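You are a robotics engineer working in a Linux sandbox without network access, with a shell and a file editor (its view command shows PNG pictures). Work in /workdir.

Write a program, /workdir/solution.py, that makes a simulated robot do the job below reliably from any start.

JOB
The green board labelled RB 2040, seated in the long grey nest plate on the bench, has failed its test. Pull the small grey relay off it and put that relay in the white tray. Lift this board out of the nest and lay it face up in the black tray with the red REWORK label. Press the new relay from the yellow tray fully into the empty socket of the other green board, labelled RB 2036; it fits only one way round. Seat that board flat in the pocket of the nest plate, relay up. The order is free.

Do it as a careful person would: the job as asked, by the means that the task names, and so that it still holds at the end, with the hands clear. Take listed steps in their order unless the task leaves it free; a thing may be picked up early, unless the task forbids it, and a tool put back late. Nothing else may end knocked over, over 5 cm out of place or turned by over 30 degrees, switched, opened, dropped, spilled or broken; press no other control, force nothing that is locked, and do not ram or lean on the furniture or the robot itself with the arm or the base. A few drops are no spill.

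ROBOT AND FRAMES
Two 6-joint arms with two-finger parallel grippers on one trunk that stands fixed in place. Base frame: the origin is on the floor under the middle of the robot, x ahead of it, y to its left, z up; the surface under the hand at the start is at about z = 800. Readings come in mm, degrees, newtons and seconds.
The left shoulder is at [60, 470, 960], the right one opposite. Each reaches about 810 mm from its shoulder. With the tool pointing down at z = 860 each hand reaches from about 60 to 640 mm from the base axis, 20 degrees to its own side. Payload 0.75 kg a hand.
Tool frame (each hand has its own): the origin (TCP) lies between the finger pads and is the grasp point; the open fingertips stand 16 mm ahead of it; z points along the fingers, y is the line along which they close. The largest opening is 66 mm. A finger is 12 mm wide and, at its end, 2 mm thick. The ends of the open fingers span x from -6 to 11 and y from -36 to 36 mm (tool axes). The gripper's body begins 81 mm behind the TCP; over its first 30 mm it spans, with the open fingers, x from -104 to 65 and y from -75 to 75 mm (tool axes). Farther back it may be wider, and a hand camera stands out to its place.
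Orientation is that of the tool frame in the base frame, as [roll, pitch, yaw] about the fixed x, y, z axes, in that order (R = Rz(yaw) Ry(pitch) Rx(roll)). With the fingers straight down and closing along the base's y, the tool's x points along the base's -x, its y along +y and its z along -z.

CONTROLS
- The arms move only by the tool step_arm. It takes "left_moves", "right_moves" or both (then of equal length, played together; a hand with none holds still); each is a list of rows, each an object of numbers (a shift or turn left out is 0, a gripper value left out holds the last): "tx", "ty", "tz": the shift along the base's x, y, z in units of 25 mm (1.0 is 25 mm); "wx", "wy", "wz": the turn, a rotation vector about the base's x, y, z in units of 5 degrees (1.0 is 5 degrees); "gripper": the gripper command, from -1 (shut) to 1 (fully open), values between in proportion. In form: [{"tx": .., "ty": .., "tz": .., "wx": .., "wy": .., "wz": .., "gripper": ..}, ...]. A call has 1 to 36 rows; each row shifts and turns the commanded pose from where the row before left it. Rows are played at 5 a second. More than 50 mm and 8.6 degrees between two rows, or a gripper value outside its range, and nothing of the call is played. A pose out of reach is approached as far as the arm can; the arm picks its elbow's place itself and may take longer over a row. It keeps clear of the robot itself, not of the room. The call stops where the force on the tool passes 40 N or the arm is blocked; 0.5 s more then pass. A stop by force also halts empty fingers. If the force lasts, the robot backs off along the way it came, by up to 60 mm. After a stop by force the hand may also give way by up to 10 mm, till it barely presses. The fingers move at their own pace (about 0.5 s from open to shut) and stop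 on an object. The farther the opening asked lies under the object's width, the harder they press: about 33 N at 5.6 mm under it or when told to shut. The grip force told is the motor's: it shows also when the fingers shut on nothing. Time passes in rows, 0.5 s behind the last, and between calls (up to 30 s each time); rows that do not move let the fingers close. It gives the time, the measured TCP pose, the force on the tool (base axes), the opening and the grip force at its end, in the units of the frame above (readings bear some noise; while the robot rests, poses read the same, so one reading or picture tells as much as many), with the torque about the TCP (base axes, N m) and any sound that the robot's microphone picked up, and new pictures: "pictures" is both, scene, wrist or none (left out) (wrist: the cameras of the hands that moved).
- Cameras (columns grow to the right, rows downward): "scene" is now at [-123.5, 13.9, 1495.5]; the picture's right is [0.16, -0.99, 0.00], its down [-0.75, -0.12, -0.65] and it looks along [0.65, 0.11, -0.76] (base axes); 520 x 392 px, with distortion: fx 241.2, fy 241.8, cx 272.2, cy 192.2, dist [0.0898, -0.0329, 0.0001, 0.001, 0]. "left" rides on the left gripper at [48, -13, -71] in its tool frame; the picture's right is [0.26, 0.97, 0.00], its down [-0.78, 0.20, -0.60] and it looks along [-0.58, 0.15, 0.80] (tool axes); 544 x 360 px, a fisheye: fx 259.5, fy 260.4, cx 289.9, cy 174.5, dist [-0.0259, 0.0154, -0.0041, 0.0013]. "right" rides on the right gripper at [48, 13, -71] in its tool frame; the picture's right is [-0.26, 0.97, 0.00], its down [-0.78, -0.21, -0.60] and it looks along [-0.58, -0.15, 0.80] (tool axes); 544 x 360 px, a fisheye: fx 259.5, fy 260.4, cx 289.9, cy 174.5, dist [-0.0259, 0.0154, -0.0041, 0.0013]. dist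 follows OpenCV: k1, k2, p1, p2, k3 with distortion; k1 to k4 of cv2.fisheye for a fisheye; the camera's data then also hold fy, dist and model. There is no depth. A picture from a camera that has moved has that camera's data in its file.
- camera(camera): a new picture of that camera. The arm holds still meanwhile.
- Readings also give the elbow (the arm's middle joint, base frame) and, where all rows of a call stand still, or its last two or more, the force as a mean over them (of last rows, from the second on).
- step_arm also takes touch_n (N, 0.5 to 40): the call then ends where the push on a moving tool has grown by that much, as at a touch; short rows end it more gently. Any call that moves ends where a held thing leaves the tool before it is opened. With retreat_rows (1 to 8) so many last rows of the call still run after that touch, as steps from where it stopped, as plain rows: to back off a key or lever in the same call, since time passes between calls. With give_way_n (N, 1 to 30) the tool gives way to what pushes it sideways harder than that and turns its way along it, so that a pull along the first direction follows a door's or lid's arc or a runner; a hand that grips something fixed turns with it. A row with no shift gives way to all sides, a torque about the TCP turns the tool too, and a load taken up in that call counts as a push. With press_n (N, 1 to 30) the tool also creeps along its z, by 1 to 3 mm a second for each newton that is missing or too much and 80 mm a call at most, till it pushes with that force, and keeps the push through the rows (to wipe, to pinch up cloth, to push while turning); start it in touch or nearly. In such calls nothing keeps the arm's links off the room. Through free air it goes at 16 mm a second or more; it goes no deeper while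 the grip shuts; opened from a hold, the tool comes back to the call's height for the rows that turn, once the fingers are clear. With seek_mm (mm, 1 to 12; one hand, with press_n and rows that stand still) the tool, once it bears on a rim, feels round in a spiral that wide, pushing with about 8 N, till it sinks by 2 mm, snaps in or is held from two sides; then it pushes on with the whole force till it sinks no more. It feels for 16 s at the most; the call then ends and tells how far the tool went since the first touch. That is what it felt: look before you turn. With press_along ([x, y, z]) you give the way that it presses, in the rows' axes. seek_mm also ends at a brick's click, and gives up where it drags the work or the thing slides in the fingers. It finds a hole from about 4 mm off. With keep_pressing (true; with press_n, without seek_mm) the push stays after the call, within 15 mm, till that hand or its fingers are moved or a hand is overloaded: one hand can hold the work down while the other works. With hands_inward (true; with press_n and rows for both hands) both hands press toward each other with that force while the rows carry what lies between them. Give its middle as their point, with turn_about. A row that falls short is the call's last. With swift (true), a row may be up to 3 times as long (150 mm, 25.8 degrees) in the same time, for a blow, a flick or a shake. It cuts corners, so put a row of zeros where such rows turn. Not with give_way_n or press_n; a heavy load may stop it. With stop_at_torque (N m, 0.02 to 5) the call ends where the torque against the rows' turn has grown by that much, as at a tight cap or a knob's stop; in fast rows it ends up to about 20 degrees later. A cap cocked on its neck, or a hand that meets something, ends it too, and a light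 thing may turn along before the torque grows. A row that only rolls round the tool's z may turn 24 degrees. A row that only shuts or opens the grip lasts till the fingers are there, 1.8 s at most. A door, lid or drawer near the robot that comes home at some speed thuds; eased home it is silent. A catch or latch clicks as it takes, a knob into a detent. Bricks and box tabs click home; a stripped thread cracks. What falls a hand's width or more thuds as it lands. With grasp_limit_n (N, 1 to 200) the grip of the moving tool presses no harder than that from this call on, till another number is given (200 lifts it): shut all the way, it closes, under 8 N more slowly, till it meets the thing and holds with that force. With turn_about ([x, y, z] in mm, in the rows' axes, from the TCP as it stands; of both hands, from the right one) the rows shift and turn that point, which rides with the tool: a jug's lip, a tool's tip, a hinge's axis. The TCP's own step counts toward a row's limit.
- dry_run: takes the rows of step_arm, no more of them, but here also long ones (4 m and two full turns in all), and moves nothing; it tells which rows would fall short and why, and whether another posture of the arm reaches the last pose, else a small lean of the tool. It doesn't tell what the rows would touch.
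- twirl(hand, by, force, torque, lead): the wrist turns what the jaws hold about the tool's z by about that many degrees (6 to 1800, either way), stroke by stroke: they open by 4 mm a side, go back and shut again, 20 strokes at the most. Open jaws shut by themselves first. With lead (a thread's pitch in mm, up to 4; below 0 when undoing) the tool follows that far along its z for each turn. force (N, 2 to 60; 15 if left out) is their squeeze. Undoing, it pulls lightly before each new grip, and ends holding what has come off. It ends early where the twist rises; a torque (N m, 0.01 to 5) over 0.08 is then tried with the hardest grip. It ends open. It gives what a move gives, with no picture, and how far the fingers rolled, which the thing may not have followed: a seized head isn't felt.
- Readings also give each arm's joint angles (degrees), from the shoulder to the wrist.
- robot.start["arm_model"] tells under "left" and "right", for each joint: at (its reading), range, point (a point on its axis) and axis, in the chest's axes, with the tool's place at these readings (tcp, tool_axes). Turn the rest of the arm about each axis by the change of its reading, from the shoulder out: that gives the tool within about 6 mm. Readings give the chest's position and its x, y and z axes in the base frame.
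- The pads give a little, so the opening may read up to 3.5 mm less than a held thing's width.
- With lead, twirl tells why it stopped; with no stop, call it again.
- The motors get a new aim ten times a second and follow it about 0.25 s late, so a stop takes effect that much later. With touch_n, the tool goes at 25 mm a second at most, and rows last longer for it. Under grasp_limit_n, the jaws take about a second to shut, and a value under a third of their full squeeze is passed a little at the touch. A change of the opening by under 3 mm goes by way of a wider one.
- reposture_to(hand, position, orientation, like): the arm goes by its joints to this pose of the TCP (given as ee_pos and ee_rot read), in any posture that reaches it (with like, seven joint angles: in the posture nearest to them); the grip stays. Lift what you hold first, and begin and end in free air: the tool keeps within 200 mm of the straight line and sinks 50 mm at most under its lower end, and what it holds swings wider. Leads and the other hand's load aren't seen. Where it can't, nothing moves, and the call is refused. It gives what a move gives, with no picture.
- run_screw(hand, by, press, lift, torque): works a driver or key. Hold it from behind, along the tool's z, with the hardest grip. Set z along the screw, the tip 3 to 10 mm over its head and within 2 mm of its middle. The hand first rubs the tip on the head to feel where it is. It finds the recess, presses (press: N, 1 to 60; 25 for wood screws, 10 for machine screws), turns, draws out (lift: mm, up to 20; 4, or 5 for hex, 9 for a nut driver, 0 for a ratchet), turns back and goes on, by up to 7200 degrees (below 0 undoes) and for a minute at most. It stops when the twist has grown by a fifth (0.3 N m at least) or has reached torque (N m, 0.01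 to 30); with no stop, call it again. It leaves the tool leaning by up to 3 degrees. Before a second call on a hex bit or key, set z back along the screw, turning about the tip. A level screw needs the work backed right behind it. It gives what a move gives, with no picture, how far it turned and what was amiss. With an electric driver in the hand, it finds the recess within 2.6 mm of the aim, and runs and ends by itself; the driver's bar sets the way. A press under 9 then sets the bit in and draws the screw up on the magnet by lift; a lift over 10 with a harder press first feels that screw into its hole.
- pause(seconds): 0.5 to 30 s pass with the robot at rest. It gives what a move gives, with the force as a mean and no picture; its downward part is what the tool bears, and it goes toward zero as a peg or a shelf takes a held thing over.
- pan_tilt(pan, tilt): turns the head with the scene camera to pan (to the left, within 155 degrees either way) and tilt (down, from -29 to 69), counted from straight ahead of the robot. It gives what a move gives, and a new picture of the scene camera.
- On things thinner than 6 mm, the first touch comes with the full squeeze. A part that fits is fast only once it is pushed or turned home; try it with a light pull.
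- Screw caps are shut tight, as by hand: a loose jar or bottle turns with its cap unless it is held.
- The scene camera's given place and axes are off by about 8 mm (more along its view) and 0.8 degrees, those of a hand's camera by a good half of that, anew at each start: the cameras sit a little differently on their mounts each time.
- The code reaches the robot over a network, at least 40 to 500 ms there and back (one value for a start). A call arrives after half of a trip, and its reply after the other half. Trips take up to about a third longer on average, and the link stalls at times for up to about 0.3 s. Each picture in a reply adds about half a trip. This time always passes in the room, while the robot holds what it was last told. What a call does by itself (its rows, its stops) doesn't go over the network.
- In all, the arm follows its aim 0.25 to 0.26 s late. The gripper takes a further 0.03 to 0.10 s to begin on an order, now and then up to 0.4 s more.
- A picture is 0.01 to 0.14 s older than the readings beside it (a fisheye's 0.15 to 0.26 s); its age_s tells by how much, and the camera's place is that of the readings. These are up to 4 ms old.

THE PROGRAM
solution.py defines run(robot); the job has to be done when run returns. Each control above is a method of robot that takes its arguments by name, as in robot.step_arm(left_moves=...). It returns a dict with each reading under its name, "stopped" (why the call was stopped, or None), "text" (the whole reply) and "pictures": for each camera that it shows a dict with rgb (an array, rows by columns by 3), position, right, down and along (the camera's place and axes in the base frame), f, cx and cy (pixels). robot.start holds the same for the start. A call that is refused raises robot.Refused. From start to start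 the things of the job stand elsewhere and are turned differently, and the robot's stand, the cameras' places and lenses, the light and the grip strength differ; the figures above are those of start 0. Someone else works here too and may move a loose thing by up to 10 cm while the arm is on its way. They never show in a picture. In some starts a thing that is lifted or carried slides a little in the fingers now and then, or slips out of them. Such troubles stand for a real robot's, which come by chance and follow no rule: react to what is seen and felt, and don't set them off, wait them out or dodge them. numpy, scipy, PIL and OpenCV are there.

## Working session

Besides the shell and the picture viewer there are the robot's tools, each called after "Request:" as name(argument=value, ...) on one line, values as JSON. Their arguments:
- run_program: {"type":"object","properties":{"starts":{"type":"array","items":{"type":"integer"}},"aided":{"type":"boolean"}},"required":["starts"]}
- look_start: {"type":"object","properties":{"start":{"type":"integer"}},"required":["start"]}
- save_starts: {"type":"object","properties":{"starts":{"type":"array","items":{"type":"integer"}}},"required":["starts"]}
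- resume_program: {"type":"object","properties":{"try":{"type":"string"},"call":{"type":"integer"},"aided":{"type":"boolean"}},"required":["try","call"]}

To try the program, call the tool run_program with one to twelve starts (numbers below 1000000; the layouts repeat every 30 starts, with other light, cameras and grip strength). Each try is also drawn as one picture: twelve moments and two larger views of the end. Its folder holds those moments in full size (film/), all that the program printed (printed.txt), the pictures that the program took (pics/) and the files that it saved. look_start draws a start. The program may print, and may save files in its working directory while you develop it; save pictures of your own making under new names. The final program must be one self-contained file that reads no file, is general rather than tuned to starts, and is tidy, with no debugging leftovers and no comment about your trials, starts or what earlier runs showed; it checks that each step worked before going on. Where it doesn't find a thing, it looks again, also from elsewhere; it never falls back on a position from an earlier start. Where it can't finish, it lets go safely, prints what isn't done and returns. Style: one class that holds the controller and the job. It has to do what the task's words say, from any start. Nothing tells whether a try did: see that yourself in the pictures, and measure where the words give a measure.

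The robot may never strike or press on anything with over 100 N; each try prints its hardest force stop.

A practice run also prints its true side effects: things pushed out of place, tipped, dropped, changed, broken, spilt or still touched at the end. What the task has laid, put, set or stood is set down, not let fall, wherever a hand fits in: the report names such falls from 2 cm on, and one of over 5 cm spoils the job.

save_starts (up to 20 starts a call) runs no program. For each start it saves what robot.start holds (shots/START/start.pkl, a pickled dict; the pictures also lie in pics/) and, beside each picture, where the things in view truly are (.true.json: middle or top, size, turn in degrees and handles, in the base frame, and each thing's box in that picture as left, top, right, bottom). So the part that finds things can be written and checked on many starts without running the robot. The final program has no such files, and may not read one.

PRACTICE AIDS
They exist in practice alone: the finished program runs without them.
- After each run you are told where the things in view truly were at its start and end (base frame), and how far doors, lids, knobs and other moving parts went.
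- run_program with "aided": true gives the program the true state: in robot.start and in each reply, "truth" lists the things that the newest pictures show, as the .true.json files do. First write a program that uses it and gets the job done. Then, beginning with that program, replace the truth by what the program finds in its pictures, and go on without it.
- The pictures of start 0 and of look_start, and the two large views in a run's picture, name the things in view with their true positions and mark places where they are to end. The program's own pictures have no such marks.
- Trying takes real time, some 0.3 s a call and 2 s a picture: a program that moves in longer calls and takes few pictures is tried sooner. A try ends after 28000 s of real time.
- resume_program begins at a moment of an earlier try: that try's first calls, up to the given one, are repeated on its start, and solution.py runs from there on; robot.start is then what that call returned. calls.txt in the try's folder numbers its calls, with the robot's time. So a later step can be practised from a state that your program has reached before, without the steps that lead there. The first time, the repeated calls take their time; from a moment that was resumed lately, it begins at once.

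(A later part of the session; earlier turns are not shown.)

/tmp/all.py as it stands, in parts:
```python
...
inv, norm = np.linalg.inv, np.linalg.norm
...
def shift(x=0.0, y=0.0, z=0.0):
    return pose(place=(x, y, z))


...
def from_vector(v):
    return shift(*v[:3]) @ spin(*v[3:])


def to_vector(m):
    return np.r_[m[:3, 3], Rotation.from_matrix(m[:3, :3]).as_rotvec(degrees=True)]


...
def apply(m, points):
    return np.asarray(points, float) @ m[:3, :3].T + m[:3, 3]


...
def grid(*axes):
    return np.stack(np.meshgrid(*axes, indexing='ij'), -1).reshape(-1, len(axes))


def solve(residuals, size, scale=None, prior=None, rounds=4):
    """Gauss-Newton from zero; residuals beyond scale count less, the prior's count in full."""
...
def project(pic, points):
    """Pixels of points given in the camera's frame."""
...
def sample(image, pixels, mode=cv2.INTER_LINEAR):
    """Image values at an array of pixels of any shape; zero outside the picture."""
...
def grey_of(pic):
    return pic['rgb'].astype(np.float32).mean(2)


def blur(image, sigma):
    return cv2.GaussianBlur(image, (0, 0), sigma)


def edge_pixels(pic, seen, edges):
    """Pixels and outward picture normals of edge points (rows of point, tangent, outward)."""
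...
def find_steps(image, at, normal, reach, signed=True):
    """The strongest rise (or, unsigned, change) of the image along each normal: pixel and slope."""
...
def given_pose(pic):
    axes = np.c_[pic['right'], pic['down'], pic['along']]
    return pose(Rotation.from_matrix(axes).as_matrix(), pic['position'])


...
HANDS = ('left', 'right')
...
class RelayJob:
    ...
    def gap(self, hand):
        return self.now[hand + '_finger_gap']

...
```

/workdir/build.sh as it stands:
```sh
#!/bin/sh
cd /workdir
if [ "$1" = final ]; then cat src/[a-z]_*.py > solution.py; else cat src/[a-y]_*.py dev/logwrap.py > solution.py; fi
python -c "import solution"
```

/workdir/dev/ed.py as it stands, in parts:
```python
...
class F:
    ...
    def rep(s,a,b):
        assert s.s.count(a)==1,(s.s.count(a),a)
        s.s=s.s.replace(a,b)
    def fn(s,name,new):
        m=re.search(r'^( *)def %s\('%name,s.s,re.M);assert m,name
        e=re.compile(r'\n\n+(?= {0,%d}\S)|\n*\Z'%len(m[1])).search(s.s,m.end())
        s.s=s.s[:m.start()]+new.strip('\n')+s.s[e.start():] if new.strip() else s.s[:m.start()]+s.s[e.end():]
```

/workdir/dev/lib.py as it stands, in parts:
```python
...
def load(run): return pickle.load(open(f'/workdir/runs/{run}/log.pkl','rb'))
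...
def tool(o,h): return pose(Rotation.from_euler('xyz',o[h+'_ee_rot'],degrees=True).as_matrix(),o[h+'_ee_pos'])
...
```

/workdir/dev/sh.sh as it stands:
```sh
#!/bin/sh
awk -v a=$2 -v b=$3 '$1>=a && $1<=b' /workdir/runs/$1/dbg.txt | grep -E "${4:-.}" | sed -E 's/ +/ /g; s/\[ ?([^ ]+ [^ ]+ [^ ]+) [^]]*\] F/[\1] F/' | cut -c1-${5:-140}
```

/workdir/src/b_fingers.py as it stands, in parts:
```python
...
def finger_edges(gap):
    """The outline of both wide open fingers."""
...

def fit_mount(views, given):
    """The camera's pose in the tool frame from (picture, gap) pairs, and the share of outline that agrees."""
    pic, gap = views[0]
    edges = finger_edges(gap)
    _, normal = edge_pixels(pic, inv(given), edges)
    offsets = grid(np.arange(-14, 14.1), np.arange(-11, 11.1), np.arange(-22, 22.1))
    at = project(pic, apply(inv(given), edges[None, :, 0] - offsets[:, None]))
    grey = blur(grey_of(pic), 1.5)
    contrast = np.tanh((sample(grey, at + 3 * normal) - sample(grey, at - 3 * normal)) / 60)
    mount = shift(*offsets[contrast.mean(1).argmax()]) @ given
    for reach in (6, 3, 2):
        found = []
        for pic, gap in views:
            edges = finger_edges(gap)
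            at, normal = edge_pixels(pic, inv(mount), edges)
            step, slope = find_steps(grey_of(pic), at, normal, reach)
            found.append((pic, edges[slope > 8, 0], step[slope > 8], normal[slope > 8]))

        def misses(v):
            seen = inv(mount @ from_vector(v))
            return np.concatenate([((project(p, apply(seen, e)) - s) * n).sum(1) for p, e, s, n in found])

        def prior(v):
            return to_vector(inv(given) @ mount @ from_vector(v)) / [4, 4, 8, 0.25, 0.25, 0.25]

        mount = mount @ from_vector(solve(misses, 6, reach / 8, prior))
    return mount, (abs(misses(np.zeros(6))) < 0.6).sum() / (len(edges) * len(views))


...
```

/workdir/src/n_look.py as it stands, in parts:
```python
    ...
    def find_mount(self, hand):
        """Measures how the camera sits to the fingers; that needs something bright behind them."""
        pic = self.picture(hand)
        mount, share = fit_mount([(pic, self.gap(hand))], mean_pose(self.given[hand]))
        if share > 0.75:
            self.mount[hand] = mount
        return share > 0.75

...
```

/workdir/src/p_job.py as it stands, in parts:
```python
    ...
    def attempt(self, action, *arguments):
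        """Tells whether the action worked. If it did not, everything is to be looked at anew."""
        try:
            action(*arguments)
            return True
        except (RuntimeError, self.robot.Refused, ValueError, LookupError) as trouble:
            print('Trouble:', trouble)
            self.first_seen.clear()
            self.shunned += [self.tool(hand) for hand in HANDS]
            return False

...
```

```bash
cd /workdir/dev; ./sh.sh 047_start251 116 141 "see_load|move|see " 150 | head -20;  ./sh.sh 047_start251 180 240 "TRUE|NOTE|TROUBLE|relay_offset|pick|let_go|see_load" 120 | head -40; echo; ./sh.sh 047_start227 156 164 "." 150; cat t_pop2.py | head -30
```

```text
116 move left H(439.0,126.7,820.2 y91 p16 r0) 10 -> [0.1 -0. 1.5] F [-5 4 0]
117 see left the new relay -> True (438.9,127.5,812.2 y90.4 t0.0)
118 move left H(438.9,127.5,806.8 y90 p16 r-0) 3 -> [-1.7 -0.7 -0.] F [ 2 -1 1]
119 move left H(440.1,127.9,819.8 y90 p16 r-0) 4 -> [-3.2 -0.1 -3.9] F [ 7 -6 -4]
120 move left H(440.1,127.9,806.8 y90 p16 r-0) 3 -> [-1.3 0.6 -1.5] F [-6 6 -1]
122 move left H(438.8,127.9,835.2 y91 p16 r0) 8 -> [-1.9 0.9 -3.6] F [ 4 -2 -3]
123 move left H(276.9,94.9,835.2 y45 p16 r0) 20 -> [-0. 0.3 0.7] F [ 4 -5 -6]
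125 see_load left -> (275.6,94.4,843.3 y45.4 t0.1) H(1.5,-0.1,-7.1 y0 p16 r0) 11.60
125 see left NB -> True (267.3,78.2,797.7 y45.3 t0.0)
126 move left H(278.3,94.9,821.5 y46 p16 r0) 6 -> [-0.7 -1.5 1.5] F [-3 2 1]
127 see_load left -> (276.4,92.8,829.7 y45.1 t0.4) H(1.5,-0.1,-7.1 y0 p16 r0) 11.60
127 see left NB -> True (267.3,78.4,797.7 y45.3 t0.0)
128 move left H(278.2,95.0,816.5 y46 p16 r0) 4 -> [-0.1 0.3 0.3] F [ 2 -2 -2]
129 move left H(278.2,95.0,801.5 y46 p16 r0) 2 -> [0.7 -1.6 3.8] F [-2 4 3]
130 see_load left -> (278.1,92.9,812.1 y45.8 t0.5) H(1.6,-0.0,-7.1 y0 p16 r0) 11.60
130 see left NB -> True (268.5,77.3,797.7 y45.1 t0.0)
133 move left H(279.0,93.0,813.6 y46 p16 r-1) 3 -> [-0.6 0.5 -2.5] F [-1 0 -3]
134 see_load left -> (277.6,93.0,818.2 y45.8 t0.9) H(1.6,0.0,-7.1 y0 p16 r0) 11.60
134 see left NB -> True (268.2,77.2,798.3 y45.6 t0.0)
135 move left H(279.2,94.1,817.1 y46 p16 r0) 4 -> [-1. 0.7 -2.1] F [ 2 -2 -3]
180 TRUE relay 294 90 810 47 0
181 see_load left -> (288.6,88.7,813.2 y47.1 t0.7) H(1.5,0.0,-7.0 y0 p16 r0) 11.60
181 relay_offset left -> (-0.2,-0.2,0.7 y0.4 t0.3) 
182 NOTE heard pop
183 NOTE heard snap
184 TRUE NB 285 73 812 46 1
184 TRUE relay 295 89 816 47 1
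185 see_load left -> (289.1,88.3,819.8 y47.1 t1.8) H(1.5,0.0,-7.0 y0 p16 r0) 11.60
185 relay_offset left -> (-0.1,-0.0,0.4 y0.5 t0.9) 
186 TRUE NB 286 72 806 46 0
186 TRUE relay 296 88 810 47 2
186 NOTE heard pop
188 TRUE NB 282 76 806 47 0
188 TRUE relay 291 92 811 46 0
190 let_go left -> 
196 TROUBLE fit_new_relay the new relay is not fully home
213 pick left the new relay H(0.0,0.0,-5.4 y180 p16 r0) -> 11.30
214 TRUE relay 291 92 833 47 0
215 TRUE relay 291 94 834 47 0
217 see_load left -> (284.6,92.5,837.3 y46.5 t0.1) H(1.0,0.1,-5.1 y180 p16 r-0) 11.30
217 relay_offset left -> (1.1,0.4,24.8 y-0.2 t0.7) 
218 TRUE relay 291 93 826 47 0
219 see_load left -> (284.5,91.9,829.5 y46.6 t0.0) H(1.0,0.1,-5.1 y180 p16 r-0) 11.30
219 relay_offset left -> (0.8,0.4,16.8 y-0.1 t0.3) 
220 TRUE relay 293 90 823 47 1
221 TRUE relay 291 92 809 47 0
221 NOTE heard snap
222 see_load left -> (285.0,91.7,813.1 y46.5 t0.4) H(1.0,0.1,-5.1 y180 p16 r-0) 11.30
222 relay_offset left -> (0.0,0.1,0.2 y-0.2 t0.3) 
225 TRUE NB 282 76 812 46 0
225 TRUE relay 292 91 816 46 0
226 see_load left -> (284.7,91.7,819.4 y46.4 t1.0) H(1.0,0.2,-5.2 y180 p16 r-0) 11.30
226 relay_offset left -> (0.0,-0.0,0.1 y-0.1 t0.7) 
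227 TRUE NB 282 77 806 46 0
231 let_go left -> 

156 move left H(281.6,164.7,821.4 y-132 p0 r0) 10 -> [-1.2 -0.8 -0.] F [-1 2 0]
157 see left NB -> True (272.5,148.9,801.4 y47.8 t0.0)
158 move left H(281.6,164.9,808.5 y-132 p0 r0) 3 -> [-1.8 0.5 -1.1] F [ 1 0 -1]
159 move left H(282.9,164.5,822.3 y-132 p0 r0) 4 -> [-3.8 2.1 -4.2] F [ 0 0 -7]
160 move left H(282.9,164.5,809.3 y-132 p0 r0) 3 -> [-3.7 0.9 0.] F [-5 7 -1]
161 move left H(284.6,164.1,821.7 y-132 p0 r0) 4 -> [-1.6 -0.2 -4.2] F [ 6 -8 -4]
162 move left H(284.6,164.1,808.7 y-132 p0 r0) 3 -> [-2.5 0. -0.9] F [ 2 -4 1]
163 NOTE heard pop
163 pick left NB H(18.0,4.0,7.2 y180 p0 r0) -> 11.90
164 TRUE relay 279 168 857 47 1
164 move left H(282.6,163.9,859.4 y-132 p-0 r-0) 8 -> [-3.3 1.1 -4.4] F [-3 5 -6]
import re,glob,os,numpy as np
rows=[]
for d in sorted(glob.glob('../runs/02*')+glob.glob('../runs/03*')):
    if not os.path.exists(d+'/dbg.txt'): continue
    T=open(d+'/dbg.txt').read().split('\n')
    for i,l in enumerate(T):
        m=re.search(r'^(\d+) pick \w+ (NB|OB) H\(18.0,4.0,\S+ y(\S+) p(\S+) .*-> +(\S+)',l)
        if not m: continue
        nm=[x for x in T[i+1:i+12] if ' move ' in x or ' travel ' in x]
        pull=not nm or 'travel' in nm[0]
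        seg=[]
        for x in T[i+1:]:
            seg.append(x)
            if 'let_go' in x or 'TROUBLE' in x: break
        tl=[float(x.split()[-1]) for x in seg if 'TRUE '+m[2] in x]
        rows.append((m[2]+'pull'*pull,abs(float(m[3]))==90,max(tl+[0]),sum('seat_offset' in x for x in seg),'TROUBLE' in seg[-1],'slipped' in seg[-1]))
for key in sorted({r[:2] for r in rows}):
    R=np.array([r[2:] for r in rows if r[:2]==key],float);print(key,len(R),'tilt',np.percentile(R[:,0],[50,90,100]),'trials',R[R[:,2]==0,1].mean().round(1),'trouble',R[:,2].sum(),'slips',R[:,3].sum())
```

```bash
cd /workdir/dev; cat ed.py; cat > e43.py <<'E'
from ed import *
with F('fingers') as f:
    f.fn('fit_mount','''def fit_mount(pic, gap, given):
    """The camera's pose in the tool frame from the fingers' outline, and the share of that outline that agrees."""
    edges, grey = finger_edges(gap), grey_of(pic)
    _, normal = edge_pixels(pic, inv(given), edges)
    offsets = grid(np.arange(-14, 14.1), np.arange(-11, 11.1), np.arange(-22, 22.1))
    at, smooth = project(pic, apply(inv(given), edges[None, :, 0] - offsets[:, None])), blur(grey, 1.5)
    contrast = np.tanh((sample(smooth, at + 3 * normal) - sample(smooth, at - 3 * normal)) / 60)
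    mount = shift(*offsets[contrast.mean(1).argmax()]) @ given
    for reach in (6, 3, 2):
        at, normal = edge_pixels(pic, inv(mount), edges)
        step, slope = find_steps(grey, at, normal, reach)

        def misses(v):
            return ((project(pic, apply(inv(mount @ from_vector(v)), edges[:, 0])) - step) * normal).sum(1)[slope > 8]

        def prior(v):
            return to_vector(inv(given) @ mount @ from_vector(v)) / [4, 4, 8, 0.25, 0.25, 0.25]

        mount = mount @ from_vector(solve(misses, 6, reach / 8, prior))
    return mount, (abs(misses(np.zeros(6))) < 0.6).sum() / len(edges)
''')
with F('look') as f:
    f.rep("fit_mount([(pic, self.gap(hand))], mean_pose","fit_mount(pic, self.gap(hand), mean_pose")
with F('job') as f:
    f.rep("ValueError, LookupError) as trouble","ValueError, LookupError, cv2.error) as trouble")
E
python e43.py; diff -r ../old/src_047 ../src | head -80; cat > t_m.py <<'E'
from lib import *
new=fit_mount;ns=dict(globals());exec(open('../old/src_047/b_fingers.py').read(),ns);old=ns['fit_mount']
for n in (257,238,227,202):
    s=pickle.load(open(f'../shots/{n}/start.pkl','rb'))
    for h in HANDS:
        p=s['pictures'][h];g=inv(tool(s,h))@given_pose(p);a=new(p,s[h+'_finger_gap'],g);b=old([(p,s[h+'_finger_gap'])],g);print(n,h,abs(a[0]-b[0]).max(),a[1],b[1])
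E
python t_m.py
```

```text
import re
class F:
    def __init__(s,n):
        import glob
        s.p=glob.glob(f'/workdir/src/*_{n}.py')[0];s.s=open(s.p).read()
    def __enter__(s): return s
    def __exit__(s,t,*a):
        if t is None: open(s.p,'w').write(s.s)
    def rep(s,a,b):
        assert s.s.count(a)==1,(s.s.count(a),a)
        s.s=s.s.replace(a,b)
    def fn(s,name,new):
        m=re.search(r'^( *)def %s\('%name,s.s,re.M);assert m,name
        e=re.compile(r'\n\n+(?= {0,%d}\S)|\n*\Z'%len(m[1])).search(s.s,m.end())
        s.s=s.s[:m.start()]+new.strip('\n')+s.s[e.start():] if new.strip() else s.s[:m.start()]+s.s[e.end():]
diff -r ../old/src_047/b_fingers.py ../src/b_fingers.py
20,23c20,22
< def fit_mount(views, given):
<     """The camera's pose in the tool frame from (picture, gap) pairs, and the share of outline that agrees."""
<     pic, gap = views[0]
<     edges = finger_edges(gap)
---
> def fit_mount(pic, gap, given):
>     """The camera's pose in the tool frame from the fingers' outline, and the share of that outline that agrees."""
>     edges, grey = finger_edges(gap), grey_of(pic)
26,28c25,26
<     at = project(pic, apply(inv(given), edges[None, :, 0] - offsets[:, None]))
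<     grey = blur(grey_of(pic), 1.5)
<     contrast = np.tanh((sample(grey, at + 3 * normal) - sample(grey, at - 3 * normal)) / 60)
---
>     at, smooth = project(pic, apply(inv(given), edges[None, :, 0] - offsets[:, None])), blur(grey, 1.5)
>     contrast = np.tanh((sample(smooth, at + 3 * normal) - sample(smooth, at - 3 * normal)) / 60)
31,36c29,30
<         found = []
<         for pic, gap in views:
<             edges = finger_edges(gap)
<             at, normal = edge_pixels(pic, inv(mount), edges)
<             step, slope = find_steps(grey_of(pic), at, normal, reach)
<             found.append((pic, edges[slope > 8, 0], step[slope > 8], normal[slope > 8]))
---
>         at, normal = edge_pixels(pic, inv(mount), edges)
>         step, slope = find_steps(grey, at, normal, reach)
39,40c33
<             seen = inv(mount @ from_vector(v))
<             return np.concatenate([((project(p, apply(seen, e)) - s) * n).sum(1) for p, e, s, n in found])
---
>             return ((project(pic, apply(inv(mount @ from_vector(v)), edges[:, 0])) - step) * normal).sum(1)[slope > 8]
46c39
<     return mount, (abs(misses(np.zeros(6))) < 0.6).sum() / (len(edges) * len(views))
---
>     return mount, (abs(misses(np.zeros(6))) < 0.6).sum() / len(edges)
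diff -r ../old/src_047/n_look.py ../src/n_look.py
100c100
<         mount, share = fit_mount([(pic, self.gap(hand))], mean_pose(self.given[hand]))
---
>         mount, share = fit_mount(pic, self.gap(hand), mean_pose(self.given[hand]))
diff -r ../old/src_047/p_job.py ../src/p_job.py
268c268
<         except (RuntimeError, self.robot.Refused, ValueError, LookupError) as trouble:
---
>         except (RuntimeError, self.robot.Refused, ValueError, LookupError, cv2.error) as trouble:
257 left 0.0 0.9761904761904762 0.9761904761904762
257 right 0.0 1.0 1.0
238 left 0.0 0.9761904761904762 0.9761904761904762
238 right 0.0 0.9047619047619048 0.9047619047619048
227 left 0.0 0.9880952380952381 0.9880952380952381
227 right 0.0 0.9285714285714286 0.9285714285714286
202 left 0.0 0.9404761904761905 0.9404761904761905
202 right 0.0 0.8214285714285714 0.8214285714285714
```

```bash
cd /workdir; ./build.sh final; cp -r src old/src_048; cp solution.py old/final_048.py; wc solution.py; awk 'length>120' solution.py; python -m pyflakes solution.py 2>&1 | head; grep -nE "open\(|pickle|truth|trial run|start [0-9]|TODO|debug" solution.py; python - <<'E'
import re,ast
s=open('/workdir/solution.py').read();t=ast.parse(s)
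names=[n.name for n in ast.walk(t) if isinstance(n,ast.FunctionDef)]+[x.id for n in t.body if isinstance(n,ast.Assign) for g in n.targets for x in ast.walk(g) if isinstance(x,ast.Name)]
print([n for n in set(names) if len(re.findall(r'\b%s\b'%n,s))<2], len(re.findall(r'\n{4,}',s)))
E
tail -12 solution.py
```

```text
 1763 11158 91340 solution.py
python3.13: No module named pyflakes
['__init__', 'run'] 0
            if name is None:
                break
            tries[name] += 1
            if self.attempt(steps[name][0]):
                self.finished.add(name)
        self.clear_hands()
        for name, (_, what) in steps.items():
            print('Done:' if name in self.finished else 'Not done:', what)


def run(robot):
    RelayJob(robot).work()
```

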